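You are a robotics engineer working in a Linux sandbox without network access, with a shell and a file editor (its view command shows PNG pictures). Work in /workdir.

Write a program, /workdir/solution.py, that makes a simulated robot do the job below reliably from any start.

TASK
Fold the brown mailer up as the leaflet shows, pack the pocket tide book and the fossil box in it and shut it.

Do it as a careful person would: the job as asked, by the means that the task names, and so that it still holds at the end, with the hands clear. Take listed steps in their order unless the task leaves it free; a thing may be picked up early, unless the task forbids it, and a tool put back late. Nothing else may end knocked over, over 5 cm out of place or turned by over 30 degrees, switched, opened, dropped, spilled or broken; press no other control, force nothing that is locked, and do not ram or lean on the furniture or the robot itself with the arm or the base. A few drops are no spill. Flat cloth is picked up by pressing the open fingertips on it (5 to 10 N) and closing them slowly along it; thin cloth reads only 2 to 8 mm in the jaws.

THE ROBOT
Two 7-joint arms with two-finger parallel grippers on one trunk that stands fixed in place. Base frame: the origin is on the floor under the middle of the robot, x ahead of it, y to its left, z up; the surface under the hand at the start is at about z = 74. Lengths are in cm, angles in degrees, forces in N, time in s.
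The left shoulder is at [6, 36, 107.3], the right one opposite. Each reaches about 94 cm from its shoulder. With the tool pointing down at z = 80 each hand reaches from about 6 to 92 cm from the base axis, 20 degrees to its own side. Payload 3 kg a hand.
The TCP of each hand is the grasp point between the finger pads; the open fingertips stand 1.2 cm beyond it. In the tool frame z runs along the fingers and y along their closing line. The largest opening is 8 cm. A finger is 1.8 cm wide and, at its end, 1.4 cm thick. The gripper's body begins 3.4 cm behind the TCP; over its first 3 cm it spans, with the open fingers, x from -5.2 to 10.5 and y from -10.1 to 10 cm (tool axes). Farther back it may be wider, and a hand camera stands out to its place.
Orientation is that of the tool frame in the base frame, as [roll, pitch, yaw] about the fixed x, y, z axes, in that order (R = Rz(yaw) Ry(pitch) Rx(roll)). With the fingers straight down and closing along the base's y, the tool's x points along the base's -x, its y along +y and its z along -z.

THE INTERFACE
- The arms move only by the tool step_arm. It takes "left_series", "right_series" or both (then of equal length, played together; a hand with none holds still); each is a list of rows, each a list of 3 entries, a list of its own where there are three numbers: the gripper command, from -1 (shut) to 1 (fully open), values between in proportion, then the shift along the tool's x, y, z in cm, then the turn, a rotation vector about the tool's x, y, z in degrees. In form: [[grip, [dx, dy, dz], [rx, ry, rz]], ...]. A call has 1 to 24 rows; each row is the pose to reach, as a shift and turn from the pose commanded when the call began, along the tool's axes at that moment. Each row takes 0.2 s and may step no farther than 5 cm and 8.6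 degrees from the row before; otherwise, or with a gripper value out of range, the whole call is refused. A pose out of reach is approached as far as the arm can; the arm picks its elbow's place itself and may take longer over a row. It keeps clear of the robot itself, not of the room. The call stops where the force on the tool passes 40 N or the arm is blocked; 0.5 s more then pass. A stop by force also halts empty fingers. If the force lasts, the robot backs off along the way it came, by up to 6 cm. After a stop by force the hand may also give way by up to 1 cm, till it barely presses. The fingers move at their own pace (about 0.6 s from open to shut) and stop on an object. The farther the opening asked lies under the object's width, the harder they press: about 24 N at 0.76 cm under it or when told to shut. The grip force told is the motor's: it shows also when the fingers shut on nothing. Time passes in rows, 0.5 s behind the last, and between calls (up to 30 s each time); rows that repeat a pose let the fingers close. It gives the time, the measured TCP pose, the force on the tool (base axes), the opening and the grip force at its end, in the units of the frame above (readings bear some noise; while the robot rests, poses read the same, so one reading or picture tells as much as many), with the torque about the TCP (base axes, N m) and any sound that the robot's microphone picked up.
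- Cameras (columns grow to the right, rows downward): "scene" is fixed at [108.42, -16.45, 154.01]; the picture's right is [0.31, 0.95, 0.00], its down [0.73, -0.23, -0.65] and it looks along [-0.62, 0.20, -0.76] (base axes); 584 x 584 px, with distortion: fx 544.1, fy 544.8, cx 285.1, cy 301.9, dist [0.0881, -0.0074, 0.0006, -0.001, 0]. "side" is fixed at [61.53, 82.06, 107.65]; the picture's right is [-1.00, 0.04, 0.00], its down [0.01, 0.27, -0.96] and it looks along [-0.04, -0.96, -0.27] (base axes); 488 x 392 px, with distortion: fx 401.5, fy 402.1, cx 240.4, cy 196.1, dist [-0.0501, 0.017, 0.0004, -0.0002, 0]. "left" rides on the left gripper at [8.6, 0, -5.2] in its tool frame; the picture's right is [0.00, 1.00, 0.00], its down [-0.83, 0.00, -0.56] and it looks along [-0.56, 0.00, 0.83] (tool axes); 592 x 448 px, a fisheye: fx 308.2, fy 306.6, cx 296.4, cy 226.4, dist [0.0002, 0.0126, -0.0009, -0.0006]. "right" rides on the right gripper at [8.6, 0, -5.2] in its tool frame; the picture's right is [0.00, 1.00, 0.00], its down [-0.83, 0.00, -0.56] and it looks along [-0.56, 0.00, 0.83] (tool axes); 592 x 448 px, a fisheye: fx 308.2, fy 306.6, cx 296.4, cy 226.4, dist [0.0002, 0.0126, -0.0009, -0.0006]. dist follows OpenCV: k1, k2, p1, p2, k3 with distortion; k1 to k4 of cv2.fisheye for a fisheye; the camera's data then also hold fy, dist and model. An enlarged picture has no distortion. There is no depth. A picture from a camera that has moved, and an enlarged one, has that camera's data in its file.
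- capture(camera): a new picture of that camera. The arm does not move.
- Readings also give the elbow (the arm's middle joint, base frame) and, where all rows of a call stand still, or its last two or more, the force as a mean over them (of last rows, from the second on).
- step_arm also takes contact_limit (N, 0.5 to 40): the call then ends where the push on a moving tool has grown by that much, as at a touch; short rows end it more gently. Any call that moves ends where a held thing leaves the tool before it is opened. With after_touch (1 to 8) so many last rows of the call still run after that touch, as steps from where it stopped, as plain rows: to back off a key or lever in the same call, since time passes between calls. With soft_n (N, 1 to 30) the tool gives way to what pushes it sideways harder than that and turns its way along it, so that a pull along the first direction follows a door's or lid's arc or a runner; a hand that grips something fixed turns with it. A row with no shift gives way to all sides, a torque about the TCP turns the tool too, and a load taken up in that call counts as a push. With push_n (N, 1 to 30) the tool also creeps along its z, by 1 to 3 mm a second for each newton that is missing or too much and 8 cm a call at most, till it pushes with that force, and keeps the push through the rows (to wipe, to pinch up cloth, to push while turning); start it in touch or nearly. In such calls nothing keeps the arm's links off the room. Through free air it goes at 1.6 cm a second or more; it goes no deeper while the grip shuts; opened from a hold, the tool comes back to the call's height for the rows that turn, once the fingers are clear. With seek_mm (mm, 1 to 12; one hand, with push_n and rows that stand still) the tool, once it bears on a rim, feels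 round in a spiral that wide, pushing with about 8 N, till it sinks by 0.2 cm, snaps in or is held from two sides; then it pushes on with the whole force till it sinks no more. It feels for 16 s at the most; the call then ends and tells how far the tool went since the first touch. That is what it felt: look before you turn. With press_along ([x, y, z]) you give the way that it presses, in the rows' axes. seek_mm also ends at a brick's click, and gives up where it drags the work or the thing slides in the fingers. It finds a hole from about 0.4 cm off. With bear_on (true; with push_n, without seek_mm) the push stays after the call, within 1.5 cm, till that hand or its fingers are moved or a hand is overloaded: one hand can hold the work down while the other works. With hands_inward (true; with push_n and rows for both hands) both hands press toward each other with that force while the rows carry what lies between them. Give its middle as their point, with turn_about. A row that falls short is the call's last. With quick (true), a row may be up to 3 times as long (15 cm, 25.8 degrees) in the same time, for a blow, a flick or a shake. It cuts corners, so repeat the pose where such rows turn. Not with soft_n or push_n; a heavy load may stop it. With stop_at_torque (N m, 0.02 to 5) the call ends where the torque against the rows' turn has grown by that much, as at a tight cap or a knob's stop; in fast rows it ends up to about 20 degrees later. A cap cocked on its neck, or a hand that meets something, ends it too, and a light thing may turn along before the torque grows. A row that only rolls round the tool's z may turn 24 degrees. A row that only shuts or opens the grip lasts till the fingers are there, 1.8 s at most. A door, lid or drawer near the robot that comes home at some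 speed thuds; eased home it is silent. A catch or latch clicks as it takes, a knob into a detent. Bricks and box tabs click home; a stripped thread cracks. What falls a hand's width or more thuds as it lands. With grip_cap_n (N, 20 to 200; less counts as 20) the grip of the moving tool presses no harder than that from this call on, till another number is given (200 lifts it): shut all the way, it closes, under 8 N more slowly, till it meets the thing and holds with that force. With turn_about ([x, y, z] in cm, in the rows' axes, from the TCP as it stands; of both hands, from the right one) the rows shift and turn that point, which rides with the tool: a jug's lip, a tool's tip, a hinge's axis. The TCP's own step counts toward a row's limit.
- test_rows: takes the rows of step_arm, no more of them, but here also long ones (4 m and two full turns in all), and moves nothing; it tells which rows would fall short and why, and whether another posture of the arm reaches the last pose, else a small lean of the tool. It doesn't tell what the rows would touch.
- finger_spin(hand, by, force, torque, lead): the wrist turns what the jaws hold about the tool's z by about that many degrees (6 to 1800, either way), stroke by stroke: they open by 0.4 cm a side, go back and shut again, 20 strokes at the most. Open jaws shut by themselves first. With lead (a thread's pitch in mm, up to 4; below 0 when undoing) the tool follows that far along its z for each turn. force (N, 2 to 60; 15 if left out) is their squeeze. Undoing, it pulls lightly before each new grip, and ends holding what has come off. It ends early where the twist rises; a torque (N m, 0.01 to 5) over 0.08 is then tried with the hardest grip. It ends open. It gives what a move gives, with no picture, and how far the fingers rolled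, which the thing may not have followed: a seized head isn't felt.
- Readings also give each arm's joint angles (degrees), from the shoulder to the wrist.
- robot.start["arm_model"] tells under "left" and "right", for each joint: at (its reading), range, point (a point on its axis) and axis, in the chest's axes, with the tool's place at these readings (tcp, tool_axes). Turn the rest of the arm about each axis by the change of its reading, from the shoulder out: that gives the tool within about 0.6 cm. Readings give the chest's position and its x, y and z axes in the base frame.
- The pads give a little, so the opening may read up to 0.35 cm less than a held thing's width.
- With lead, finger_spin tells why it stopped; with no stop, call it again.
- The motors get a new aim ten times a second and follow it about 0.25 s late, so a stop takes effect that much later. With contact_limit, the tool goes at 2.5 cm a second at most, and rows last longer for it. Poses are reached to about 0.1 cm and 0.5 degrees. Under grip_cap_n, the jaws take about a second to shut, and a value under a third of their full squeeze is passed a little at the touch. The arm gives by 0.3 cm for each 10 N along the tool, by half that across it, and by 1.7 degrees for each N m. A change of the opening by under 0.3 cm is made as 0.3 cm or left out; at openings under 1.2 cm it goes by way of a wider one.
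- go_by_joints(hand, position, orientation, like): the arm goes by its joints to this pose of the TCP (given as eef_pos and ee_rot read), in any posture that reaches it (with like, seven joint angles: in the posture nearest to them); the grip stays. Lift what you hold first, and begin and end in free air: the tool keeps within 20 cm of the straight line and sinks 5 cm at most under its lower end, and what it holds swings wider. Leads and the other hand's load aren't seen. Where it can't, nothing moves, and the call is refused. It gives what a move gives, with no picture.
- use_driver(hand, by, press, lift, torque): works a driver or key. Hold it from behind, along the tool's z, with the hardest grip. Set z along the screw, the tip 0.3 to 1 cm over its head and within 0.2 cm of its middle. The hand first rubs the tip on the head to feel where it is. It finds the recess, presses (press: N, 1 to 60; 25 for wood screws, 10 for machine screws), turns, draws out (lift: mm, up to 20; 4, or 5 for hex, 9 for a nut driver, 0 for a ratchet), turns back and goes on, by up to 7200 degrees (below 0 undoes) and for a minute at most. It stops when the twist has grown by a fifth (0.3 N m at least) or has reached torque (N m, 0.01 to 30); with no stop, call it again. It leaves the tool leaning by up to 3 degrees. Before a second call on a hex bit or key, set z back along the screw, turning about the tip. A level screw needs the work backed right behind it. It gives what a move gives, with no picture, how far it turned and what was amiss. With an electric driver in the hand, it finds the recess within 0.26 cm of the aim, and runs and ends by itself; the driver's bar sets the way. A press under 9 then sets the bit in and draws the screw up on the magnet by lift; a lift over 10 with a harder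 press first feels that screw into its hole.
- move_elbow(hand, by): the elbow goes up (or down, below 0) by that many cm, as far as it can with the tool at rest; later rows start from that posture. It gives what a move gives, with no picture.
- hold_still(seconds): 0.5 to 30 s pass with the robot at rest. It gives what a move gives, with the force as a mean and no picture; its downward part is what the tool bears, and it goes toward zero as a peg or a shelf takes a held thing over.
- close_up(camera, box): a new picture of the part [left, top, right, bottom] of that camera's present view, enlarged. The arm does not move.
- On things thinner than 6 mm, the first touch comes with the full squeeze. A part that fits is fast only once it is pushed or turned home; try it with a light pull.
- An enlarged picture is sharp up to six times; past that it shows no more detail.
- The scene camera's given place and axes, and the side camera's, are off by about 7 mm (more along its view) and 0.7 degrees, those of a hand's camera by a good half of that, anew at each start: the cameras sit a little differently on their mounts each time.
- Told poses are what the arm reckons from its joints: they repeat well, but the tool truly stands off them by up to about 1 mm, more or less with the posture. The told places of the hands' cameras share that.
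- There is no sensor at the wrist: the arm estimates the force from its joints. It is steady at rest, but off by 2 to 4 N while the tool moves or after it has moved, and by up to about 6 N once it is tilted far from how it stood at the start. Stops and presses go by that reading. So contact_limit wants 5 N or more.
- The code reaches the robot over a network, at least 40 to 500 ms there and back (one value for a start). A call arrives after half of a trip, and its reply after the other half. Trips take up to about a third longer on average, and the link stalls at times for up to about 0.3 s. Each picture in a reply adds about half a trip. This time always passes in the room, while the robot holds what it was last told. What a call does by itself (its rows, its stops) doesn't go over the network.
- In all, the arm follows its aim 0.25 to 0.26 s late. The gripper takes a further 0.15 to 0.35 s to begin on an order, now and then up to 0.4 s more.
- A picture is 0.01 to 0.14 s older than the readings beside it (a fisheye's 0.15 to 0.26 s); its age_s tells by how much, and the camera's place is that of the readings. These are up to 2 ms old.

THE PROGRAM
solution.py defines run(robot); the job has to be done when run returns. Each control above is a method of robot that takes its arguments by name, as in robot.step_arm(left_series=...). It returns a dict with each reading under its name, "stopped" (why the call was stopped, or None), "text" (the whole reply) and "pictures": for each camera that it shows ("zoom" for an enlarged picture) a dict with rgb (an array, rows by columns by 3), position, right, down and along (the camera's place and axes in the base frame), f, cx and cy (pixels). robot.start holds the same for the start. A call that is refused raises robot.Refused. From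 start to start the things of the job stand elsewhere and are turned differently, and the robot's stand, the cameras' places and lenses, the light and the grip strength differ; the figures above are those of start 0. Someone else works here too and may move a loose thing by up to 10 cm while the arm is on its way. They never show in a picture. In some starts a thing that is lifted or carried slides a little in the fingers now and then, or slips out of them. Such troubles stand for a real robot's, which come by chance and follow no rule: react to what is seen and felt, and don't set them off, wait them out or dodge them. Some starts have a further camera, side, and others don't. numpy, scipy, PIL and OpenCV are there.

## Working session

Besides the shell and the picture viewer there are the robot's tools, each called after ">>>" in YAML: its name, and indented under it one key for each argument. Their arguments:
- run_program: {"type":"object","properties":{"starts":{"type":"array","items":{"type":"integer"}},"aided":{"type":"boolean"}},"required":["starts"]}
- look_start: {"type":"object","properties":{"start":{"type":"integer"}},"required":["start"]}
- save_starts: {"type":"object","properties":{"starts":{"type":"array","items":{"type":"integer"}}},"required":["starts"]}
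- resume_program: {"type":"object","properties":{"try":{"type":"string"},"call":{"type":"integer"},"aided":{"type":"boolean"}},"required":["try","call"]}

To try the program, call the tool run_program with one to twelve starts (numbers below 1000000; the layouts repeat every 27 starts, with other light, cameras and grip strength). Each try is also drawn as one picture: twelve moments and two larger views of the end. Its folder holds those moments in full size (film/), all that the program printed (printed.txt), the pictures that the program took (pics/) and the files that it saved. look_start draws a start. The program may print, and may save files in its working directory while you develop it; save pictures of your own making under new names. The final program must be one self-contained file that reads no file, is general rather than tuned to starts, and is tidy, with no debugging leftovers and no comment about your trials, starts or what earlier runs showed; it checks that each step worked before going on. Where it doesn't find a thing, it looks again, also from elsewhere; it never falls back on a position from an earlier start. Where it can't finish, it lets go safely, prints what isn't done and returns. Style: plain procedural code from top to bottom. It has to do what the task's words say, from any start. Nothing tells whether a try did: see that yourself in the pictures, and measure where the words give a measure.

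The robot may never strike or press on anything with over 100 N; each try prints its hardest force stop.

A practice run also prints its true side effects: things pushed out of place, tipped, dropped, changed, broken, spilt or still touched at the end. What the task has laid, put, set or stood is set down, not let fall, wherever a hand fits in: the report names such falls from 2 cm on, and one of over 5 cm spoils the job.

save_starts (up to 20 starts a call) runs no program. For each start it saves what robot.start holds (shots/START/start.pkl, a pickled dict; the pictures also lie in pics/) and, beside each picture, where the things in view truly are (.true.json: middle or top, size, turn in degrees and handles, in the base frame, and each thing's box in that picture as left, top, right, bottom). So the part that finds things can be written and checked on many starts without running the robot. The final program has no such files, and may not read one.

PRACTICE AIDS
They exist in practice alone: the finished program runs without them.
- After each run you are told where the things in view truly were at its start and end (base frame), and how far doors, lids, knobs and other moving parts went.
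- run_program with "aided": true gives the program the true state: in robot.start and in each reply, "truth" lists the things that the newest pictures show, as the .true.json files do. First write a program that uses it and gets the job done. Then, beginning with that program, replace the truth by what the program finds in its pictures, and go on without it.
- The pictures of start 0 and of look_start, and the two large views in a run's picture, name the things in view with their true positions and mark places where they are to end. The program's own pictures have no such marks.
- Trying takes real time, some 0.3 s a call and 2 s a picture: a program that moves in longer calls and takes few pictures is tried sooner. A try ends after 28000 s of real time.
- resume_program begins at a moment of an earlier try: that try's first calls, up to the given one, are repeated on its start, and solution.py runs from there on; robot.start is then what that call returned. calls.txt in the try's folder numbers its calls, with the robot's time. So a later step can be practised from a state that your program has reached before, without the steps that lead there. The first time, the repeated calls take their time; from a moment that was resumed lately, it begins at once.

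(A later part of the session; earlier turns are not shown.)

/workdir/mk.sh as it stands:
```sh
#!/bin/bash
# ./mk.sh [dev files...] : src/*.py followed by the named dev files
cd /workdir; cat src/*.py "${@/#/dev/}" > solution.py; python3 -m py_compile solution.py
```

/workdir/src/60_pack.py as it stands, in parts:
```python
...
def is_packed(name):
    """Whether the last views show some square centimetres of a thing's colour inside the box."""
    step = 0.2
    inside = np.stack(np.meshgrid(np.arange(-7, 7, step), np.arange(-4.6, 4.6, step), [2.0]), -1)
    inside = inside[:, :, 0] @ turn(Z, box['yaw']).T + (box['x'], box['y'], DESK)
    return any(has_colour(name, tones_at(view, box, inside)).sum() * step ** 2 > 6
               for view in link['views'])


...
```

```bash
cd /workdir && cat src/40_survey.py
```

```text
# ------------------------------------------------------------------ taking stock

def look_around():
    """Pictures of the desk from three more places for each hand, and from the lookouts."""
    views = []
    for azimuth, u, v, z in ((-90, 20, -11, 31), (50, 22, 8, 28), (-30, 24, -2, 24)):
        with suppress(Setback):  # a picture from short of the place will do
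            play({hand: route(hand, at((SIGN[hand] * u, v, z), tool(hand, azimuth), 8))
                  for hand in HANDS})
        views += photograph(*HANDS)
    home(*HANDS)
    return views + photograph(*HANDS)


CELL = 0.5
GRID = np.stack(np.meshgrid(np.arange(15, 115, CELL), np.arange(-65, 65, CELL), [DESK],
                            indexing='ij'), -1)[:, :, 0]
BORDER = 3.25  # the wooden rim round the green top
# Maps over GRID: how far a place is from things on the desk, and from the desk's front edge.
desk = {}


def map_desk(views):
    """Note where the desk is free, counting the place of the flat mailer as free."""
    green = np.any([is_desk(tones_at(view, box, GRID)) for view in views], axis=0)
    green = ndimage.binary_opening(green, iterations=2)
    eye = np.array([box['x'], box['y'], 300])
    covered = np.isfinite(hit_distances(room_frames(box), eye, unit(GRID.reshape(-1, 3) - eye)))
    covered = ndimage.binary_dilation(covered.any(0).reshape(green.shape), iterations=2)
    free = largest(ndimage.binary_closing(green | covered, iterations=2))
    ys, xs = GRID[0, :, 1], GRID[(green & free).argmax(0), 0, 0]
    use = (green & free).any(0) & (np.abs(ys) < 45)
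    for slack in (3, 1.5, 1):
        edge = np.polyval(np.polyfit(ys[use], xs[use], 1), ys)
        use &= xs < edge + slack
    desk['inside'] = GRID[..., 0] - edge + BORDER
    desk['clear'] = CELL * ndimage.distance_transform_edt(free | (desk['inside'] < 6))


def on_desk(places, points):
    """The x and y of points (u, v) of the mailer, for each of the places (x, y, yaw)."""
    x, y, yaw = np.moveaxis(np.asarray(places, float)[..., None], -2, 0)
    u, v = np.transpose(points)
    return x + u * cos(yaw) - v * sin(yaw), y + u * sin(yaw) + v * cos(yaw)


def read_map(name, places, points):
    """A desk map's values under points of the mailer, for each of the places."""
    cells = [(value - first) / CELL for value, first in zip(on_desk(places, points), GRID[0, 0])]
    return ndimage.map_coordinates(desk[name], cells, order=1, mode='nearest')


def crowding(places, room=2.5):
    """A cost for the flat mailer's edges coming nearer than room to other things."""
    return (room - read_map('clear', places, EDGES[::3, :2]).min(-1)).clip(0) ** 2


def unfitness(places, jutting):
    """A cost for working on the blank at these places, with its front wall jutting out or not."""
    x, y, yaw = np.moveaxis(np.asarray(places, float), -1, 0)
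    beside = read_map('clear', places, [(-22, -2), (-22, 2), (22, -2), (22, 2)]).min(-1)
    margin = read_map('inside', places, [(0, -FLOOR_V)])[..., 0]
    depth = (margin - 1.5) ** 2 if jutting else (3.5 - margin).clip(0) ** 2 + ((x - 50) / 2.5) ** 2
    return (crowding(places) + 0.3 * (4 - beside).clip(0) ** 2 + depth
            + (y / 5) ** 2 + ((yaw + 90) / 5) ** 2)


def mailer_place():
    return np.array([box['x'], box['y'], box['yaw']])


def best_place(jutting):
    places = np.stack(np.meshgrid(np.arange(34, 62, 0.5), np.arange(-16, 17, 1.0),
                                  np.arange(-100, -79, 2.0)), -1).reshape(-1, 3)
    return places[unfitness(places, jutting).argmin()]


def lies_well(jutting):
    return unfitness(mailer_place(), jutting) < unfitness(best_place(jutting), jutting) + 1.5


def follow_mailer():
    """Lay the work frame on the mailer, or only near it while that lies askew."""
    work.update(x=box['x'], y=box['y'], yaw=box['yaw'])
    if abs(box['yaw'] + 90) > 30:
        middle = placed(FACES, room_frames(box))[0].mean(0)
        work.update(x=np.clip(middle[0] - 4, 48, 60), y=np.clip(middle[1], -12, 12), yaw=-90.0)


def look(*loose, around=False):
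    """Look at the mailer with the free hands. Returns how far it lies from where it was thought."""
    free = [hand for hand in HANDS if duty[hand] == 'looking']
    views = look_around() if around else photograph(*free)
    for hand in free:
        if any(name.startswith(hand) and name.endswith(('ear', 'wing')) for name in loose):
            go(hand, at((SIGN[hand] * 9, -2, 26), tool(hand, 0), 8))
            views += photograph(hand)
            home(hand)
    state = fit(views, box, loose)
    score, share = agreement(views, state)
    if share < 0.6:
        other = fit(views, search(views[-2:], box, 13.5, range(-48, 49, 6)), loose)
        if agreement(views, other)[0] > score + 5:
            state, share = other, agreement(views, other)[1]
    if share < 0.3:
        raise Setback('the mailer is not to be seen')
    dx, dy, swing = (state[key] - box[key] for key in ('x', 'y', 'yaw'))
    box.update(state, yaw=(state['yaw'] + 270) % 360 - 270)
    link['views'] = views
    follow_mailer()
    return np.hypot(dx, dy) + abs(swing) / 6


def calibrate(views, state):
    """Fit the blank's place and how the hand cameras sit, to views from all around."""
    doubt = {'x': 3, 'y': 3, 'yaw': 5, **dict.fromkeys(MOUNT['left'] + MOUNT['right'], 0.45)}
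    if state['front']:
        doubt['front'] = 2
    return refine(views, state, doubt, (1.6, 1.2, 0.8, 0.5, 0.3, 0.3))


def take_stock():
    """Find the blank, learn by it how the hand cameras sit, and map the desk and the goods."""
    play({hand: route(hand, moved(now(hand), Z * max(0, 28 - now(hand)[0][2]))) for hand in HANDS})
    for shift in (0, 8, -16):
        work['y'] += shift
        views = look_around()
        rough = search(views[::3], {**box, 'x': 60, 'y': 0}, 27, range(-270, 90, 8))
        found = calibrate(views, rough)
        if agreement(views, found)[1] > 0.75:
            box.update(found)
            map_desk(views)
            note_goods(views)
            follow_mailer()
            return home(*HANDS)
    raise Setback('the blank is not to be seen')


def recalibrate():
    """With the blank at its working place, learn better how the hand cameras sit."""
    views = look_around()
    found = calibrate(views, box)
    if agreement(views, found)[1] > 0.75:
        box.update(found)


def confirm():
    """Just before a touch: make sure that the mailer is still where it was."""
    if look() > 1:
        raise Setback('the mailer has been moved')


# ------------------------------------------------------------------ sliding the blank

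SHOULDER = (6, 36)
PRESS_SPOTS = np.array(symmetric((4.5, 25.2), (10.5, 17.5), (11.5, 8), (19.3, 3), (19.3, -3),
                                 (11.5, -8), (5, -9.5)))


def plan_slide(goal):
    """Places for the blank on its way to the goal: to an open spot, round on it, and on."""
    start = mailer_place()
    spots = [(x, y) for y in np.arange(-16, 17, 1.5) for x in np.arange(42, 72, 1.5)
             if read_map('inside', (x, y, 0), [(0, 0)])[0] > 11]
    swing = goal[2] - start[2]
    ways = []
    for total in (swing, swing - np.copysign(360, swing))[:1 + (abs(swing) > 120)]:
        yaws = start[2] + np.linspace(0, total, 31)
        middles = np.stack([-4.5 * sin(yaws), 4.5 * cos(yaws)], 1)
        for spot in spots:
            spin = np.c_[spot - middles, yaws]
            ways.append(np.r_[np.linspace(start, spin[0], 10, endpoint=False), spin[:-1],
                              np.linspace(spin[-1], (*goal[:2], yaws[-1]), 11)])
    ways = np.array(ways)
    lengths = np.linalg.norm(np.diff(ways, axis=1) * (1, 1, 0.35), axis=2)
    return ways[np.sum(lengths * (1 + 2 * crowding(ways[:, 1:], 2)), axis=1).argmin()]


def slide_blank(jutting):
    """One stroke: both hands press lightly on far ends of the blank and take it along."""
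    way = plan_slide(best_place(jutting))
    way = way[np.abs(way[:, 2] - way[0, 2]) < 40]
    middle_yaw = (way[0, 2] + way[-1, 2]) / 2
    x, y = on_desk(way, PRESS_SPOTS)
    backed = read_map('inside', way, PRESS_SPOTS).min(0) > 2
    rightward = -PRESS_SPOTS @ (sin(middle_yaw), cos(middle_yaw))
    spot = {}
    for hand, s in SIGN.items():
        in_reach = np.hypot(x - SHOULDER[0], y + s * SHOULDER[1]).max(0) < 77
        spot[hand] = PRESS_SPOTS[np.argmax(np.where(backed & in_reach, s * rightward, -np.inf))]

    def pose(hand, place, z):
        R = turn(Z, -90 - middle_yaw) @ tool(hand, -20, 8 * cos(20), -8 * sin(20))
        place = dict(zip(('x', 'y', 'yaw'), place))
        return to_work(to_room(standing((*spot[hand], z), R, 0), place))

    play({hand: route(hand, pose(hand, way[0], 9)) for hand in HANDS})
    duty.update(left='working', right='working')
    play({hand: route(hand, (pose(hand, way[0], 0.7), 1.3), (pose(hand, way[0], 0.1), 0.12))
          for hand in HANDS})
    lengths = np.r_[0, np.linalg.norm(np.diff(way, axis=0) * (1, 1, 0.37), axis=1).cumsum()]
    marks = np.linspace(0, lengths[-1], int(lengths[-1] / 0.6) + 3)
    way = np.transpose([np.interp(marks, lengths, column) for column in way.T])
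    play({hand: [pose(hand, place, 0.1) for place in way] for hand in HANDS})
    play({hand: route(hand, (pose(hand, way[-1], 1), 0.5), pose(hand, way[-1], 9))
          for hand in HANDS})
    box.update(zip(('x', 'y', 'yaw'), way[0] + 0.9 * (way[-1] - way[0])))
    follow_mailer()
    home(*HANDS)
    box.update(search(photograph(*HANDS), box, 6, range(-18, 19, 6)))
```

```bash
cd /workdir && cat src/50_fold.py
```

```text
# ------------------------------------------------------------------ folding

def behind(panel, state, out, spot, overlap, R, gap, side):
    """The pose with a finger on the back of a panel, reaching overlap past the edge facing out."""
    Q, t = panel_frames(state)[panel]
    edge = np.max(np.dot(PANELS[panel][3], out))
    out = np.array([*out, 0.0])
    along = np.cross(Z, out)
    corners = finger_points(gap, side) @ (Q.T @ R).T
    shift = -overlap - (corners[:, 0] @ out).min()
    under = corners[corners @ out + shift <= 0]
    top = under[:, 2].max()
    touch = np.average(under @ along, weights=np.exp((under[:, 2] - top) / 0.3))
    return t + Q @ (out * (edge + shift) + np.abs(along) * spot - along * touch - Z * top), R, gap


def folder(hand, crease, panel, out, side, keys, **angles):
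    """A function that gives the rows in which a finger leads a crease from one angle to another.

    The finger (side) lies behind the panel, at the edge that faces out. Each key is: the crease's
    angle, the spot along that edge, the overlap, the finger gap, and the tool's azimuth, outward
    lean and backward lean.
    """
    keys, state = np.array(keys, float), {**box, 'floor': 0, **angles}

    def pose(angle):
        spot, overlap, gap, *lean = (np.interp(angle, keys[:, 0], key) for key in keys.T[1:])
        return behind(panel, {**state, crease: angle}, out, spot, overlap,
                      tool(hand, *lean), gap, side)

    def rows(start, end):
        count = int(np.ceil(abs(end - start) / 5)) + 1
        return [pose(angle) for angle in np.linspace(start, end, count)]
    return rows


def reach(hand, pose, *offsets):
    """Bring a hand to a pose by way of these offsets from it, slowly at the end."""
    *far, near = (moved(pose, offset) for offset in offsets)
    duty[hand] = 'working'
    go(hand, *far, (near, 1.5), (pose, 0.6))


def hold_down(hand, u, v, R, force):
    """Press the blank on the desk with both fingertips."""
    pose = standing((u, v, 2 * HALF), R, 8)
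    duty[hand] = 'working'
    go(hand, moved(pose, 9 * Z))
    if duty[OTHER[hand]] == 'looking':
        confirm()
    go(hand, (moved(pose, 0.4 * Z), 1.3), (moved(pose, -Z * force / STIFFNESS), 0.12))


def hold_flap(hand):
    """Hold the blank by the side flap, unless the hand does so already."""
    if duty[hand] != 'holding the flap':
        hold_down(hand, SIGN[hand] * 16.5, 0, tool(hand, 0, 24), 28)
        duty[hand] = 'holding the flap'
        look()


def release(hand):
    """Lift a hand off the blank and take it to its lookout."""
    if duty[hand] != 'looking':
        go(hand, (moved(now(hand), 6 * Z), 2))
        home(hand)


def raise_front():
    """Get a finger under the front wall, where it juts over the desk's edge, and stand it up."""
    hand = 'right' if box['y'] > 3 else 'left'  # the arm with more room in front of its shoulder
    other, s = OTHER[hand], SIGN[hand]
    hold_down(other, -s * 6, 6.2, tool(other, 0, 24), 22)
    fold = folder(hand, 'front', 'front', FRONT, [finger(hand, 0, FRONT)],
                  [(0, s * 3, 1.2, 8, 0, 0, -31), (25, s * 3, 1.3, 8, 0, 0, -28),
                   (60, s * 3, 1.4, 6, 0, 4, -18), (100, s * 3, 1.4, 4, 0, 8, -8)])
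    first, top = box['front'] - 4, 98
    pose, above = fold(first, first)[0], at((s * 6, -10, 7), tool(hand, 0, 0, -8), 8)
    duty[hand] = 'working'
    go(hand, above, (moved(pose, -2 * V), 1.5), (pose, 0.6))
    box['front'] = 47
    play({hand: fold(first, top) + fold(top, top) * 3 + fold(top, 40)})
    go(hand, moved(now(hand), -V), (at((s * 6, -10, 10), tool(hand, 0), 8), 2))
    go(other, (moved(now(other), 6 * Z), 2))
    home(*HANDS)


def start_back():
    """With the back wall held down, lift the floor by the front wall: the back crease starts."""
    take_posture('left', ELBOW_UP)
    hold_down('right', 6, 12.8, tool('right', 0, 26), 22)
    fold = folder('left', 'floor', 'front', FRONT, [finger('left', 0, FRONT)],
                  [(0, -5, 3.7, 6, 0, 4, -25), (50, -5, 3.8, 6, 0, 8, -8)], front=66)
    pose = fold(0, 0)[0]
    above = at((-6, -9.5, 9), tool('left', 0, 4, -4), 6)
    duty['left'] = 'working'
    go('left', above, (moved(pose, -4.3 * V), 1.5), (pose, 0.6))
    box['back'] = 22
    play({'left': fold(0, 48)})
    wait(3)
    play({'left': fold(48, 22)})
    release('right')
    play({'left': fold(22, 0)})
    go('left', (moved(pose, -4.3 * V), 1), (above, 2))
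    home('left')


def raise_back():
    """Stand the back wall up, with a finger under the side of the tuck flap."""
    hold_down('right', 9.5, -3, tool('right', -90), 22)
    fold = folder('left', 'back', 'tuck', LEFT, [finger('left', -45, LEFT)],
                  [(5, 24, 1.6, 8, -70, 40, 0), (45, 24, 2.0, 8, -50, 40, 0),
                   (100, 24, 2.2, 8, -20, 40, 0)])
    first, top = box['back'] - 2, 95
    reach('left', fold(first, first)[0], (-5, -6, 12), (-3, 0, 7), -3 * U)
    box['back'] = 47
    play({'left': fold(first, top) + fold(top, top) * 3 + fold(top, 42)})
    go('left', moved(now('left'), -4 * U), moved(now('left'), (-9, -4, 5)))
    go('right', (moved(now('right'), 6 * Z), 2))
    home(*HANDS)


def dwell(hand):
    """Bring the hand itself, not just its aim, to the end of a fold, and let the crease set."""
    goal = now(hand)[0]
    for _ in range(3):
        missing = goal - real(hand)[0]
        nudge = missing * min(1.2, 0.5 / (np.linalg.norm(missing) + 1e-6))
        go(hand, (moved(now(hand), nudge), 0.15))
    wait(10)


def overbend_front():
    """Bend the front wall far over, so that it springs back to upright."""
    hold_flap('right')
    fold = folder('left', 'front', 'front', FRONT, [finger('left', 0, FRONT)],
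                  [(60, 3, 1.0, 6, 0, 5, -15), (110, 3, 2.6, 4, 0, 5, 0),
                   (130, 3, 1.8, 4, 0, 5, 0), (160, 3, 1.5, 4, 0, 5, 0)])
    first, top = box['front'], 149
    reach('left', fold(first, first)[0], (-4, -3, 12), (0, -2, 8), -2 * V)
    box.update({'front': 89, 'left front ear': -15, 'right front ear': -15})
    play({'left': fold(first, top)})
    dwell('left')
    play({'left': fold(top, 75)})
    go('left', moved(now('left'), -V), (moved(now('left'), (0, -1, 6)), 2))
    home('left')


def overbend_back():
    """Lay the lid far over the front, so that the back wall springs back to upright."""
    hold_flap('right')
    fold = folder('left', 'back', 'tuck', BACK, (-1, 1),
                  [(40, -2, 2, 3, 90, 10, 0), (100, -2, 2, 3, 90, 10, 10),
                   (106, 0, 2, 3, 90, 5, 25), (114, 2, 12, 3, 90, 0, 20),
                   (135, 2, 17.5, 3, 90, 0, 15), (160, 2, 18, 3, 90, 0, 0)])
    first, top = box['back'], 148
    reach('left', fold(first, first)[0], (-14, 0, 6), (0, 1.3, 4), 1.3 * V)
    box.update({'back': 91, 'left back ear': -23, 'right back ear': -23})
    play({'left': fold(first, top)})
    dwell('left')
    play({'left': fold(top, 114)})
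    R = tool('left', 90, 5, 5)
    go('left', moved(now('left'), 4 * V), at((-2, 12.5, 12), R, 3), at((-22, 12, 14), R, 3))
    home('left')


def fold_ear(hand, end):
    """Turn an ear of the front or back wall in, over the floor."""
    s, name = SIGN[hand], f'{hand} {end} ear'
    release(hand)
    hold_flap(OTHER[hand])
    if end == 'front':
        take_posture(hand, ELBOW_UP)
        fold = folder(hand, name, name, FRONT, [finger(hand, -128, FRONT)],
                      [(0, s * 12.4, 3.2, 8, -128, 0, -6), (80, s * 12.6, 3.2, 2, -90, 0, -5),
                       (180, s * 12.6, 3.2, 2, -90, 0, 0)])
        off, above = -V, 7 * Z
    else:
        fold = folder(hand, name, name, BACK, [finger(hand, 0, BACK)],
                      [(-25, s * 13.5, 2.4, 8, 28, 29, 2), (0, s * 13.6, 2.9, 7.5, 12, 31, 0),
                       (20, s * 13.0, 2.9, 6, 5, 31, 0), (60, s * 12.6, 2.7, 3.5, -45, 16, -14),
                       (105, s * 12.6, 2.4, 3, -90, 0, -8)])
        off, above = V, np.array([s * 6, 0, 3])
    first, top = box[name], 175
    reach(hand, fold(first, first)[0], off + above + (s * 3, 0, 4), off + above, off)
    box[name] = 90
    play({hand: fold(first, top) + fold(top, top) * 5 + fold(top, 80)})
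    go(hand, moved(now(hand), s * 0.7 * U), (moved(now(hand), (s * 0.7, 0, 7)), 2))
    home(hand)


def straighten_wall(end):
    """Press down on the top edge of an ear: its wall comes upright."""
    hand, s = 'left', -1 if end == 'front' else 1
    release(OTHER[hand])
    take_posture(hand, ELBOW_UP)
    R = tool(hand, -90, 0, -27 if end == 'back' else 0)

    def on_ear(angle):
        point = on_panel(f'{hand} {end} ear', {**box, end: angle}, (-11.0, s * 11.15, HALF))
        return standing(point - s * 0.3 * V, R, 0)

    first, last = on_ear(box[end]), on_ear(91)
    duty[hand] = 'working'
    go(hand, moved(first, (-8, -4, 8)), moved(first, (0, -1, 4)))
    confirm()
    box[end] = 89
    go(hand, (moved(first, 0.8 * Z), 1.5), (first, 0.4), (last, 0.25),
       (moved(last, -0.55 * Z), 0.15))
    wait(1)
    go(hand, (moved(last, (0, -1.5, 5)), 1.5))
    home(hand)


def hold_wall(hand):
    """Pinch the front wall, unless the hand does so already, and hold it upright."""
    if duty[hand] == 'holding the wall':
        return
    s, R, height = SIGN[hand], tool(hand, 0, 32), 4.3

    def pose(angle, gap):
        return at((s * 5.2, -FLOOR_V - height * cos(angle) / sin(angle), height), R, gap)

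    first = pose(box['front'], 3)
    duty[hand] = 'working'
    go(hand, moved(first, (s * 4, 0, 7)))
    confirm()
    go(hand, (moved(first, (s * 1.5, 0, 2.5)), 2.5), (first, 1.2))
    grip(hand, 0, 30)
    go(hand, (pose(87, 0), 0.3), (moved(pose(87, 0), -0.53 * Z), 0.15))
    duty[hand] = 'holding the wall'
    if not 0.1 < real(hand)[2] < 0.8:
        raise Setback('the fingers missed the front wall')
    look('front')


def let_go(hand):
    """Undo a pinch and draw the fingers off along their own line."""
    if duty[hand] == 'looking':
        return
    pose = (real(hand)[0], now(hand)[1], now(hand)[2])
    go(hand, (pose, 0.3))
    grip(hand, 3)
    go(hand, (moved(pose, -6 * pose[1][:, 2], 3), 2))
    home(hand)


def raise_side(hand):
    """Tip the box, so that a finger gets under a side flap, and stand that flap up."""
    other, s = OTHER[hand], SIGN[hand]
    let_go(hand)
    let_go(other)
    hold_wall(other)
    flap, lift = FLAP_U - FLOOR_U, 5.3
    pivot = FLOOR_U + 0.1 if box[other + ' outer'] > 80 else FLAP_U
    tipping, axis = np.degrees(lift / (FLAP_U + pivot)), -s * pivot * U
    held, hoist = now(other), real(other)[0][2] - now(other)[0][2] + 0.4

    def tipped(share, lifted):
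        Q = turn(-s * V, tipping * share)
        return axis + Q @ (held[0] - axis) + Z * hoist * lifted, Q @ held[1], 0

    def pose(u, z, lean=30):
        return at((s * u, -0.4, z), tool(hand, -90, lean), 5, 2.5 * finger(hand, -90, (s, 0)))

    def under_edge(angle, overlap, slack=0.0):
        return pose(FLOOR_U + flap * cos(angle) - overlap * sin(30) + slack,
                    HALF + flap * sin(angle) - overlap * cos(30))

    def behind_flap(angle):
        return pose(FLOOR_U + HALF + 10.4 * cos(angle), HALF + 10.4 * sin(angle),
                    min(30, 92 - angle))

    shares, under = np.linspace(0, 1, 9), pose(FLAP_U - 0.7, 2.9)
    duty[hand] = 'working'
    go(hand, moved(under, (s * 3, 0, 8)), (moved(under, s * 3 * U), 1.5))
    play({other: [tipped(0, k) for k in shares[::2]] + [tipped(k, 1) for k in shares]})
    go(hand, (under, 0.6), (under_edge(24, 2.5, 0.35), 0.6))
    box[hand + ' outer'] = 47
    # The box goes down again while the flap stays on the finger.
    play({other: [tipped(1 - k, 1 - k) for k in shares],
          hand: [under_edge(24 + 6 * k, 2.5 - 0.4 * k, 0.35 * (1 - k)) for k in shares]})
    play({hand: [under_edge(*key) for key in np.linspace((30, 2.1), (60, 1.6), 8)]
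          + [behind_flap(angle) for angle in np.linspace(62, 94, 7)]})
    wait(1)
    go(hand, (moved(now(hand), (s * 2, 0, 3.5)), 1), (moved(now(hand), (s * 8, 0, 3.5)), 2))
    home(hand)


def clicks():
    return sum(sound.count('click') for sound in link['heard'])


# The way of the inner finger's tip in rolling a side wall, as (u, z, finger gap): first over the
# ears and down into the box, then out to the wall while the fingers close round it.
ROLL_OVER = ((7.0, 9.2, 4), (6.3, 8.3, 4), (5.9, 7.3, 4), (5.7, 6.4, 4), (5.7, 3.4, 4),
             (5.7, 1.8, 3.5))
ROLL_HOME = ((6.2, 1.8, 3.0), (6.7, 1.9, 2.4), (7.2, 2.0, 1.8), (7.7, 2.1, 1.2), (8.42, 2.3, 0))


def roll_side(hand, wanted):
    """Roll the inner wall over the ears and push it down till the wanted clicks are heard."""
    s, R = SIGN[hand], tool(hand, -90)
    let_go(hand)
    hold_wall(OTHER[hand])

    def pushing(angle):
        return at((s * (FLOOR_U + 9.9 * cos(angle)), -0.4, 9.9 * sin(angle)),
                  tool(hand, -90, np.interp(angle, (60, 100), (25, 0))), 4,
                  3.4 * finger(hand, -90, (-s, 0)))

    def rolling(u, z, gap):
        return at((s * (u + gap / 2), -0.4, z), R, gap)

    duty[hand] = 'working'
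    if box[hand + ' inner'] < 45:
        first = box[hand + ' outer']
        pose = pushing(first - 3)
        go(hand, moved(pose, (s * 2.5, 0, 6)), (moved(pose, s * 2.5 * U), 1.5), (pose, 0.8))
        play({hand: [pushing(angle) for angle in np.linspace(first, 104, 12)]})
    else:
        go(hand, rolling(9, 14, 4))
    box.update({f'{hand} {name}': angle for name, angle in (
        ('outer', 90), ('top', 82), ('inner', 97), ('front ear', 90), ('back ear', 90))})
    go(hand, *[(rolling(*key), 0.4) for key in ROLL_OVER])
    for key in ROLL_HOME:
        go(hand, *[rolling(*key)] * 3, grip_cap_n=20)
    for z in (1.3, 1.0, 0.8, 0.6, 0.45, 0.3):
        if clicks() < wanted:
            go(hand, (rolling(ROLL_HOME[-1][0], z, 0), 0.15))
    let_go(hand)
    let_go(OTHER[hand])
```

```bash
cd /workdir && sed -i 's/step \*\* 2 > 6$/step ** 2 > 5/' src/60_pack.py && ./mk.sh && awk 'length>100' solution.py; wc -l solution.py; python3 -m pyflakes solution.py 2>&1 | head; rm -rf tmp/src_076; cp -r src tmp/src_076; grep -n "step \*\* 2" solution.py
```

```text
1430 solution.py
python3.13: No module named pyflakes
1128:    return any(has_colour(name, tones_at(view, box, inside)).sum() * step ** 2 > 5
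```

>>> run_program:
  starts: [14,15,16,17]

```text
start 14: the program ran to its end; ended at 1022 s after 507 calls; force stops 0; side effects: none; picture: runs/078_start14/film.png
truly, at the start (base frame, cm): brown mailer middle [58.6, 6.9, 74.1], turned -81.0 degrees; pocket tide book middle [68.3, 41.9, 75.6], turned 63.0 degrees; brown mailer inside top [59.0, 6.9, 74.3], turned -81.0 degrees; fossil box middle [73.8, -15.7, 75.6], turned 114.0 degrees; brown mailer right inner wall middle [61.4, -11.2, 74.1], turned to 0.0 degrees (shut 90.0, open 0.0); brown mailer left inner wall middle [55.9, 25.0, 74.1], turned to 0.0 degrees (shut 90.0, open 0.0); brown mailer right wall top middle [60.9, -8.0, 74.1], turned to 0.0 degrees (shut 90.0, open 0.0); brown mailer left wall top middle [56.4, 21.8, 74.1], turned to 0.0 degrees (shut 90.0, open 0.0); loan board middle [73.8, -15.7, 74.4], turned 17.0 degrees; brown mailer left outer wall middle [56.9, 18.6, 74.1], turned to -0.0 degrees (shut 90.0, open 0.0); brown mailer right outer wall middle [60.4, -4.8, 74.1], turned to -0.0 degrees (shut 90.0, open 0.0); brown mailer left back ear middle [65.4, 19.0, 74.1], turned to 0.0 degrees (shut 90.0, open 0.0); brown mailer right front ear middle [51.9, -5.2, 74.1], turned to -0.0 degrees (shut 90.0, open 0.0); brown mailer left front ear middle [48.6, 16.5, 74.1], turned to -0.0 degrees (shut 90.0, open 0.0); brown mailer right back ear middle [68.6, -2.7, 74.1], turned to 0.0 degrees (shut 90.0, open 0.0); loan board middle [68.3, 41.9, 74.4], turned -21.0 degrees
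truly, at the end (base frame, cm): brown mailer middle [49.8, 3.8, 74.1], turned -93.0 degrees; pocket tide book middle [50.2, 6.6, 75.1], turned 178.0 degrees; brown mailer inside top [50.2, 3.8, 74.3], turned -93.0 degrees; fossil box middle [49.9, 1.0, 75.1], turned -3.0 degrees; brown mailer left wall top middle [50.2, 12.3, 80.1], turned to 80.8 degrees (shut 90.0, open 0.0); brown mailer right wall top middle [49.4, -4.7, 80.1], turned to 80.2 degrees (shut 90.0, open 0.0); brown mailer left lid wing middle [50.2, 11.4, 77.8], turned to 92.1 degrees (shut 90.0, open 0.0); brown mailer left front ear middle [47.0, 12.4, 77.0], turned to 89.5 degrees (shut 90.0, open 0.0); brown mailer right front ear middle [46.3, -4.6, 77.0], turned to 89.5 degrees (shut 90.0, open 0.0); brown mailer right lid wing middle [49.5, -3.9, 77.8], turned to 91.7 degrees (shut 90.0, open 0.0); brown mailer left outer wall middle [50.2, 12.6, 77.1], turned to 89.6 degrees (shut 90.0, open 0.0); brown mailer right outer wall middle [49.4, -5.1, 77.1], turned to 89.6 degrees (shut 90.0, open 0.0); brown mailer left inner wall middle [50.2, 11.9, 77.3], turned to 98.4 degrees (shut 90.0, open 0.0); brown mailer right inner wall middle [49.5, -4.4, 77.3], turned to 99.0 degrees (shut 90.0, open 0.0); brown mailer left back ear middle [53.3, 12.1, 76.9], turned to 89.5 degrees (shut 90.0, open 0.0); brown mailer right back ear middle [52.5, -4.9, 76.9], turned to 89.5 degrees (shut 90.0, open 0.0)
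truly, parts that move: brown mailer right inner wall turns from 90 (shut) to 0 (open) degrees: 0 at the start, 0 to 109.7 on the way, 99 at the end; brown mailer left inner wall turns from 90 (shut) to 0 (open) degrees: 0 at the start, 0 to 109.2 on the way, 98.4 at the end; brown mailer right wall top turns from 90 (shut) to 0 (open) degrees: 0 at the start, -0.4 to 98.9 on the way, 80.2 at the end; brown mailer left wall top turns from 90 (shut) to 0 (open) degrees: 0 at the start, -0.4 to 98.8 on the way, 80.8 at the end; brown mailer left outer wall turns from 90 (shut) to 0 (open) degrees: -0 at the start, -0 to 90.5 on the way, 89.6 at the end; brown mailer right outer wall turns from 90 (shut) to 0 (open) degrees: -0 at the start, -2.1 to 90.5 on the way, 89.6 at the end; brown mailer left back ear turns from 90 (shut) to 0 (open) degrees: 0 at the start, -41.6 to 165.3 on the way, 89.5 at the end; brown mailer right front ear turns from 90 (shut) to 0 (open) degrees: -0 at the start, -27.8 to 171.7 on the way, 89.5 at the end
The mailer is folded, packed and shut.

start 15: the program ran to its end; ended at 448 s after 266 calls; force stops 1, the hardest at 76 N; side effects: none; picture: runs/078_start15/film.png
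truly, at the start (base frame, cm): brown mailer middle [53.3, 15.9, 74.1], turned -103.0 degrees; pocket tide book middle [63.9, 49.0, 75.6], turned -126.0 degrees; brown mailer inside top [53.7, 15.9, 74.3], turned -103.0 degrees; fossil box middle [66.4, -20.6, 75.6], turned -26.0 degrees; loan board middle [63.9, 49.0, 74.4], turned 150.0 degrees; brown mailer left inner wall middle [57.3, 33.8, 74.1], turned to 0.0 degrees (shut 90.0, open 0.0); loan board middle [66.4, -20.6, 74.4], turned -123.0 degrees; brown mailer left wall top middle [56.6, 30.7, 74.1], turned to 0.0 degrees (shut 90.0, open 0.0); brown mailer right back ear middle [59.2, 3.4, 74.1], turned to 0.0 degrees (shut 90.0, open 0.0); brown mailer left front ear middle [47.5, 28.5, 74.1], turned to -0.0 degrees (shut 90.0, open 0.0); brown mailer right inner wall middle [49.3, -1.9, 74.1], turned to 0.0 degrees (shut 90.0, open 0.0); brown mailer right lid wing middle [67.9, 2.6, 74.1], turned to 0.0 degrees (shut 90.0, open 0.0); brown mailer left outer wall middle [55.9, 27.5, 74.1], turned to -0.0 degrees (shut 90.0, open 0.0); brown mailer right wall top middle [50.0, 1.2, 74.1], turned to 0.0 degrees (shut 90.0, open 0.0); brown mailer right outer wall middle [50.7, 4.4, 74.1], turned to -0.0 degrees (shut 90.0, open 0.0); brown mailer left back ear middle [64.0, 24.8, 74.1], turned to 0.0 degrees (shut 90.0, open 0.0)
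truly, at the end (base frame, cm): brown mailer middle [53.4, 0.0, 74.2], turned -104.0 degrees; pocket tide book middle [63.9, 49.0, 75.6], turned -126.0 degrees; brown mailer inside top [53.8, -0.1, 74.3], turned -104.0 degrees; fossil box middle [66.4, -20.6, 75.6], turned -26.0 degrees; brown mailer right front ear middle [44.6, -9.1, 76.9], turned to -13.1 degrees (shut 90.0, open 0.0); brown mailer left front ear middle [49.9, 12.1, 76.9], turned to -13.1 degrees (shut 90.0, open 0.0); brown mailer right inner wall middle [49.0, -17.8, 74.1], turned to 0.4 degrees (shut 90.0, open 0.0); brown mailer left inner wall middle [57.8, 17.8, 74.2], turned to 0.0 degrees (shut 90.0, open 0.0); brown mailer right wall top middle [49.8, -14.7, 74.2], turned to -0.4 degrees (shut 90.0, open 0.0); brown mailer left wall top middle [57.0, 14.6, 74.2], turned to 0.0 degrees (shut 90.0, open 0.0); brown mailer right outer wall middle [50.5, -11.5, 74.2], turned to 0.0 degrees (shut 90.0, open 0.0); brown mailer left outer wall middle [56.2, 11.4, 74.2], turned to 0.0 degrees (shut 90.0, open 0.0); brown mailer right back ear middle [58.4, -12.6, 75.8], turned to 0.1 degrees (shut 90.0, open 0.0); brown mailer left back ear middle [63.7, 8.8, 75.8], turned to 0.0 degrees (shut 90.0, open 0.0); brown mailer front wall middle [47.8, 1.4, 77.1], turned to 88.3 degrees (shut 90.0, open 0.0); brown mailer right lid wing middle [65.4, -13.1, 81.1], turned to 0.1 degrees (shut 90.0, open 0.0)
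truly, parts that move: brown mailer left inner wall turns from 90 (shut) to 0 (open) degrees: 0 at the start, 0 to 0 on the way, 0 at the end; brown mailer left wall top turns from 90 (shut) to 0 (open) degrees: 0 at the start, 0 to 0 on the way, 0 at the end; brown mailer right back ear turns from 90 (shut) to 0 (open) degrees: 0 at the start, 0 to 0.1 on the way, 0.1 at the end; brown mailer left front ear turns from 90 (shut) to 0 (open) degrees: -0 at the start, -27.8 to -0 on the way, -13.1 at the end; brown mailer right inner wall turns from 90 (shut) to 0 (open) degrees: 0 at the start, 0 to 0.5 on the way, 0.4 at the end; brown mailer right lid wing turns from 90 (shut) to 0 (open) degrees: 0 at the start, 0 to 0.1 on the way, 0.1 at the end; brown mailer left outer wall turns from 90 (shut) to 0 (open) degrees: -0 at the start, -0 to 0.2 on the way, 0 at the end; brown mailer right wall top turns from 90 (shut) to 0 (open) degrees: 0 at the start, -0.5 to 0.2 on the way, -0.4 at the end
Trying to set the front wall upright: stopped in row 11 (left hand): the force on the tool passed its limit at 76 N (the readings are from after the stop); the commanded pose is now the measured one.
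Trying to set the back wall upright: a pose is out of reach.
Trying to set the back wall upright: a pose is out of reach.
Trying to set the back wall upright: a pose is out of reach.
Stopped: could not set the back wall upright. Not done: raise walls, fold ears, lock sides, pack goods, shut mailer.

start 16: the program ran to its end; ended at 1084 s after 515 calls; force stops 0; side effects: none; picture: runs/078_start16/film.png
truly, at the start (base frame, cm): brown mailer middle [53.6, 7.9, 74.1], turned -62.0 degrees; pocket tide book middle [70.4, 35.1, 75.6], turned -73.0 degrees; brown mailer inside top [54.0, 8.1, 74.3], turned -62.0 degrees; fossil box middle [68.6, -23.5, 75.6], turned -93.0 degrees; brown mailer left lid wing middle [64.0, 24.7, 74.1], turned to 0.0 degrees (shut 90.0, open 0.0); brown mailer left back ear middle [55.9, 21.6, 74.1], turned to 0.0 degrees (shut 90.0, open 0.0); loan board middle [70.4, 35.1, 74.4], turned -157.0 degrees; brown mailer left wall top middle [46.5, 21.2, 74.1], turned to 0.0 degrees (shut 90.0, open 0.0); brown mailer left inner wall middle [44.9, 24.0, 74.1], turned to 0.0 degrees (shut 90.0, open 0.0); brown mailer left outer wall middle [48.0, 18.3, 74.1], turned to -0.0 degrees (shut 90.0, open 0.0); brown mailer lid middle [68.6, 16.0, 74.1], turned to -0.0 degrees (shut 90.0, open 0.0); brown mailer back wall middle [61.2, 12.0, 74.1], turned to -0.0 degrees (shut 90.0, open 0.0); brown mailer tuck flap middle [75.7, 19.9, 74.1], turned to -0.0 degrees (shut 90.0, open 0.0); brown mailer left front ear middle [41.0, 13.6, 74.1], turned to -0.0 degrees (shut 90.0, open 0.0); brown mailer right front ear middle [51.4, -5.8, 74.1], turned to -0.0 degrees (shut 90.0, open 0.0); brown mailer right inner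 wall middle [62.4, -8.2, 74.1], turned to 0.0 degrees (shut 90.0, open 0.0)
truly, at the end (base frame, cm): brown mailer middle [48.1, 0.4, 74.1], turned -94.0 degrees; pocket tide book middle [48.5, 3.0, 75.1], turned -5.0 degrees; brown mailer inside top [48.5, 0.3, 74.3], turned -94.0 degrees; fossil box middle [48.1, -2.6, 75.1], turned 176.0 degrees; brown mailer right wall top middle [47.5, -8.1, 80.1], turned to 80.5 degrees (shut 90.0, open 0.0); brown mailer left wall top middle [48.7, 8.9, 80.1], turned to 82.0 degrees (shut 90.0, open 0.0); brown mailer right front ear middle [44.3, -7.9, 77.0], turned to 89.5 degrees (shut 90.0, open 0.0); brown mailer left front ear middle [45.5, 9.1, 77.0], turned to 89.5 degrees (shut 90.0, open 0.0); brown mailer right outer wall middle [47.5, -8.5, 77.1], turned to 89.6 degrees (shut 90.0, open 0.0); brown mailer left outer wall middle [48.7, 9.2, 77.1], turned to 89.6 degrees (shut 90.0, open 0.0); brown mailer right lid wing middle [47.6, -7.2, 77.7], turned to 92.9 degrees (shut 90.0, open 0.0); brown mailer left lid wing middle [48.7, 7.9, 77.7], turned to 93.6 degrees (shut 90.0, open 0.0); brown mailer right inner wall middle [47.5, -7.8, 77.3], turned to 98.7 degrees (shut 90.0, open 0.0); brown mailer left inner wall middle [48.7, 8.5, 77.2], turned to 97.3 degrees (shut 90.0, open 0.0); brown mailer right back ear middle [50.6, -8.3, 76.9], turned to 89.5 degrees (shut 90.0, open 0.0); brown mailer left back ear middle [51.8, 8.6, 76.9], turned to 89.5 degrees (shut 90.0, open 0.0)
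truly, parts that move: brown mailer left lid wing turns from 90 (shut) to 0 (open) degrees: 0 at the start, 0 to 166.9 on the way, 93.6 at the end; brown mailer left back ear turns from 90 (shut) to 0 (open) degrees: 0 at the start, -43.8 to 166.5 on the way, 89.5 at the end; brown mailer left wall top turns from 90 (shut) to 0 (open) degrees: 0 at the start, -0.4 to 99 on the way, 82 at the end; brown mailer left inner wall turns from 90 (shut) to 0 (open) degrees: 0 at the start, 0 to 108.9 on the way, 97.3 at the end; brown mailer left outer wall turns from 90 (shut) to 0 (open) degrees: -0 at the start, -0 to 90.5 on the way, 89.6 at the end; brown mailer lid turns from 90 (shut) to 0 (open) degrees: -0 at the start, -2.1 to 91.1 on the way, 91.1 at the end; brown mailer back wall turns from 90 (shut) to 0 (open) degrees: -0 at the start, -0 to 152 on the way, 91.3 at the end; brown mailer tuck flap turns from 90 (shut) to 0 (open) degrees: -0 at the start, -0 to 138.4 on the way, 88.5 at the end
The mailer is folded, packed and shut.

start 17: the program ran to its end; ended at 989 s after 510 calls; force stops 0; side effects: none; picture: runs/078_start17/film.png
truly, at the start (base frame, cm): brown mailer middle [55.3, 6.2, 74.1], turned -159.0 degrees; pocket tide book middle [56.0, 30.3, 75.6], turned 135.0 degrees; brown mailer inside top [55.4, 5.9, 74.3], turned -159.0 degrees; fossil box middle [61.5, -34.0, 75.6], turned -175.0 degrees; loan board middle [56.0, 30.3, 74.4], turned 51.0 degrees; brown mailer left front ear middle [62.4, 18.1, 74.1], turned to -0.0 degrees (shut 90.0, open 0.0); brown mailer front wall middle [52.2, 14.2, 74.1], turned to 0.0 degrees (shut 90.0, open 0.0); brown mailer left outer wall middle [66.3, 10.5, 74.1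], turned to -0.0 degrees (shut 90.0, open 0.0); brown mailer right front ear middle [42.0, 10.1, 74.1], turned to -0.0 degrees (shut 90.0, open 0.0); brown mailer left wall top middle [69.3, 11.7, 74.1], turned to 0.0 degrees (shut 90.0, open 0.0); brown mailer left inner wall middle [72.3, 12.9, 74.1], turned to 0.0 degrees (shut 90.0, open 0.0); brown mailer right lid wing middle [52.4, -13.3, 74.1], turned to 0.0 degrees (shut 90.0, open 0.0); brown mailer tuck flap middle [64.5, -17.1, 74.1], turned to -0.0 degrees (shut 90.0, open 0.0); loan board middle [61.5, -34.0, 74.4], turned 88.0 degrees; brown mailer right outer wall middle [44.3, 1.9, 74.1], turned to -0.0 degrees (shut 90.0, open 0.0); brown mailer lid middle [61.5, -9.6, 74.1], turned to -0.0 degrees (shut 90.0, open 0.0)
truly, at the end (base frame, cm): brown mailer middle [48.3, -0.5, 74.1], turned -93.0 degrees; pocket tide book middle [48.5, 2.1, 75.1], turned 177.0 degrees; brown mailer inside top [48.7, -0.5, 74.3], turned -93.0 degrees; fossil box middle [48.1, -3.4, 75.1], turned 177.0 degrees; brown mailer right wall top middle [47.9, -9.0, 80.1], turned to 81.2 degrees (shut 90.0, open 0.0); brown mailer left wall top middle [48.7, 8.0, 80.1], turned to 80.6 degrees (shut 90.0, open 0.0); brown mailer right front ear middle [44.7, -8.9, 77.0], turned to 89.5 degrees (shut 90.0, open 0.0); brown mailer left front ear middle [45.5, 8.2, 77.0], turned to 89.5 degrees (shut 90.0, open 0.0); brown mailer right outer wall middle [47.9, -9.3, 77.1], turned to 89.6 degrees (shut 90.0, open 0.0); brown mailer left outer wall middle [48.7, 8.3, 77.1], turned to 89.6 degrees (shut 90.0, open 0.0); brown mailer right lid wing middle [48.0, -8.1, 77.7], turned to 92.0 degrees (shut 90.0, open 0.0); brown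 mailer left lid wing middle [48.7, 7.1, 77.7], turned to 91.7 degrees (shut 90.0, open 0.0); brown mailer right inner wall middle [47.9, -8.6, 77.3], turned to 98.0 degrees (shut 90.0, open 0.0); brown mailer left inner wall middle [48.7, 7.6, 77.3], turned to 98.7 degrees (shut 90.0, open 0.0); brown mailer left back ear middle [51.8, 7.9, 76.9], turned to 89.5 degrees (shut 90.0, open 0.0); brown mailer right back ear middle [51.0, -9.1, 76.9], turned to 89.5 degrees (shut 90.0, open 0.0)
truly, parts that move: brown mailer left front ear turns from 90 (shut) to 0 (open) degrees: -0 at the start, -27.8 to 171.7 on the way, 89.5 at the end; brown mailer front wall turns from 90 (shut) to 0 (open) degrees: 0 at the start, 0 to 148.4 on the way, 89.3 at the end; brown mailer left outer wall turns from 90 (shut) to 0 (open) degrees: -0 at the start, -0.1 to 90.5 on the way, 89.6 at the end; brown mailer right front ear turns from 90 (shut) to 0 (open) degrees: -0 at the start, -27.8 to 172 on the way, 89.5 at the end; brown mailer left wall top turns from 90 (shut) to 0 (open) degrees: 0 at the start, -0.4 to 98.8 on the way, 80.6 at the end; brown mailer left inner wall turns from 90 (shut) to 0 (open) degrees: 0 at the start, 0 to 109.6 on the way, 98.7 at the end; brown mailer right lid wing turns from 90 (shut) to 0 (open) degrees: 0 at the start, 0 to 167.5 on the way, 92 at the end; brown mailer tuck flap turns from 90 (shut) to 0 (open) degrees: -0 at the start, -0.6 to 126.5 on the way, 88.3 at the end
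The mailer is folded, packed and shut.
```

```bash
cd /workdir && ls runs/078_start15 && sed -n '95,266p' runs/078_start15/calls.txt | cut -c1-200 | head -180
```

```text
calls.txt
film
film.png
pics
printed.txt
solution.py
95 148.8 s go_by_joints
96 150.1 s step_arm
97 152.2 s step_arm
98 153.3 s hold_still
99 153.4 s capture
100 157.6 s step_arm
101 162.1 s step_arm
102 164.9 s step_arm
103 168.5 s hold_still
104 170.6 s step_arm
105 172.0 s step_arm
106 174.4 s step_arm
107 176.2 s step_arm
108 179.0 s step_arm
109 181.2 s step_arm
110 182.4 s step_arm
111 187.0 s go_by_joints
112 188.2 s step_arm
113 189.3 s hold_still
114 189.4 s capture
115 189.6 s capture
116 193.5 s step_arm
117 194.6 s hold_still
118 194.7 s capture
119 198.8 s step_arm
120 203.4 s step_arm
121 207.2 s step_arm
122 210.9 s step_arm
123 212.2 s step_arm
124 213.4 s step_arm
125 217.2 s step_arm
126 218.4 s step_arm
127 222.3 s go_by_joints
128 223.5 s step_arm
129 224.6 s hold_still
130 224.7 s capture
131 224.8 s capture
132 226.8 s step_arm
133 227.9 s hold_still
134 228.0 s capture
135 232.5 s step_arm
136 233.7 s hold_still
137 233.8 s capture
138 237.9 s step_arm
139 240.6 s step_arm
140 242.2 s step_arm
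141 243.9 s step_arm
142 246.1 s step_arm
143 247.3 s step_arm
144 248.9 s step_arm
145 250.9 s step_arm
146 253.9 s step_arm
147 255.1 s hold_still
148 255.2 s capture
149 255.4 s capture
150 259.8 s step_arm
151 260.9 s hold_still
152 261.0 s capture
153 261.1 s capture
154 263.8 s step_arm
155 264.9 s hold_still
156 265.0 s capture
157 265.2 s capture
158 267.1 s step_arm
159 268.2 s hold_still
160 268.3 s capture
161 268.4 s capture
162 272.6 s step_arm
163 273.8 s hold_still
164 273.9 s capture
165 278.5 s step_arm
166 279.6 s hold_still
167 279.7 s capture
168 283.8 s step_arm
169 289.1 s step_arm
170 290.5 s step_arm
171 291.5 s step_arm
172 292.3 s step_arm
173 302.9 s hold_still
174 307.5 s step_arm
175 309.1 s step_arm
176 311.3 s step_arm
177 312.4 s hold_still
178 312.5 s capture
179 316.6 s step_arm
180 318.2 s step_arm
181 319.9 s step_arm
182 320.8 s step_arm
183 325.0 s step_arm
184 326.9 s step_arm
185 328.5 s go_by_joints
186 329.7 s step_arm
187 331.3 s step_arm
188 333.0 s step_arm
189 334.8 s step_arm
190 338.5 s step_arm
191 339.6 s hold_still
192 339.9 s capture
193 340.1 s capture
194 344.4 s step_arm
195 345.5 s hold_still
196 345.6 s capture
197 345.8 s capture
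198 348.5 s step_arm
199 349.6 s hold_still
200 349.7 s capture
201 349.8 s capture
202 351.7 s step_arm
203 352.8 s hold_still
204 352.9 s capture
205 353.1 s capture
206 355.9 s step_arm
207 357.0 s hold_still
208 357.1 s capture
209 361.6 s step_arm
210 362.7 s hold_still
211 362.8 s capture
212 367.1 s step_arm
213 368.8 s step_arm
214 370.7 s step_arm
215 375.0 s step_arm
216 376.6 s step_arm
217 378.2 s step_arm
218 380.1 s step_arm
219 383.1 s step_arm
220 384.2 s hold_still
221 384.3 s capture
222 384.5 s capture
223 389.5 s step_arm
224 390.6 s hold_still
225 390.7 s capture
226 390.9 s capture
227 393.7 s step_arm
228 394.8 s hold_still
229 394.9 s capture
230 395.1 s capture
231 397.0 s step_arm
232 398.1 s hold_still
233 398.2 s capture
234 398.4 s capture
235 401.4 s step_arm
236 402.5 s hold_still
237 402.6 s capture
238 407.1 s step_arm
239 408.2 s hold_still
240 408.3 s capture
241 412.5 s step_arm
242 414.3 s step_arm
243 416.0 s step_arm
244 420.4 s step_arm
245 421.6 s step_arm
246 423.7 s go_by_joints
247 425.0 s step_arm
248 426.6 s step_arm
249 428.2 s step_arm
250 430.0 s step_arm
251 433.1 s step_arm
252 434.2 s hold_still
253 434.3 s capture
254 434.5 s capture
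255 438.8 s step_arm
256 439.9 s hold_still
257 440.0 s capture
258 440.1 s capture
259 442.9 s step_arm
260 444.0 s hold_still
261 444.1 s capture
262 444.3 s capture
263 446.3 s step_arm
264 447.4 s hold_still
265 447.5 s capture
266 447.7 s capture
```

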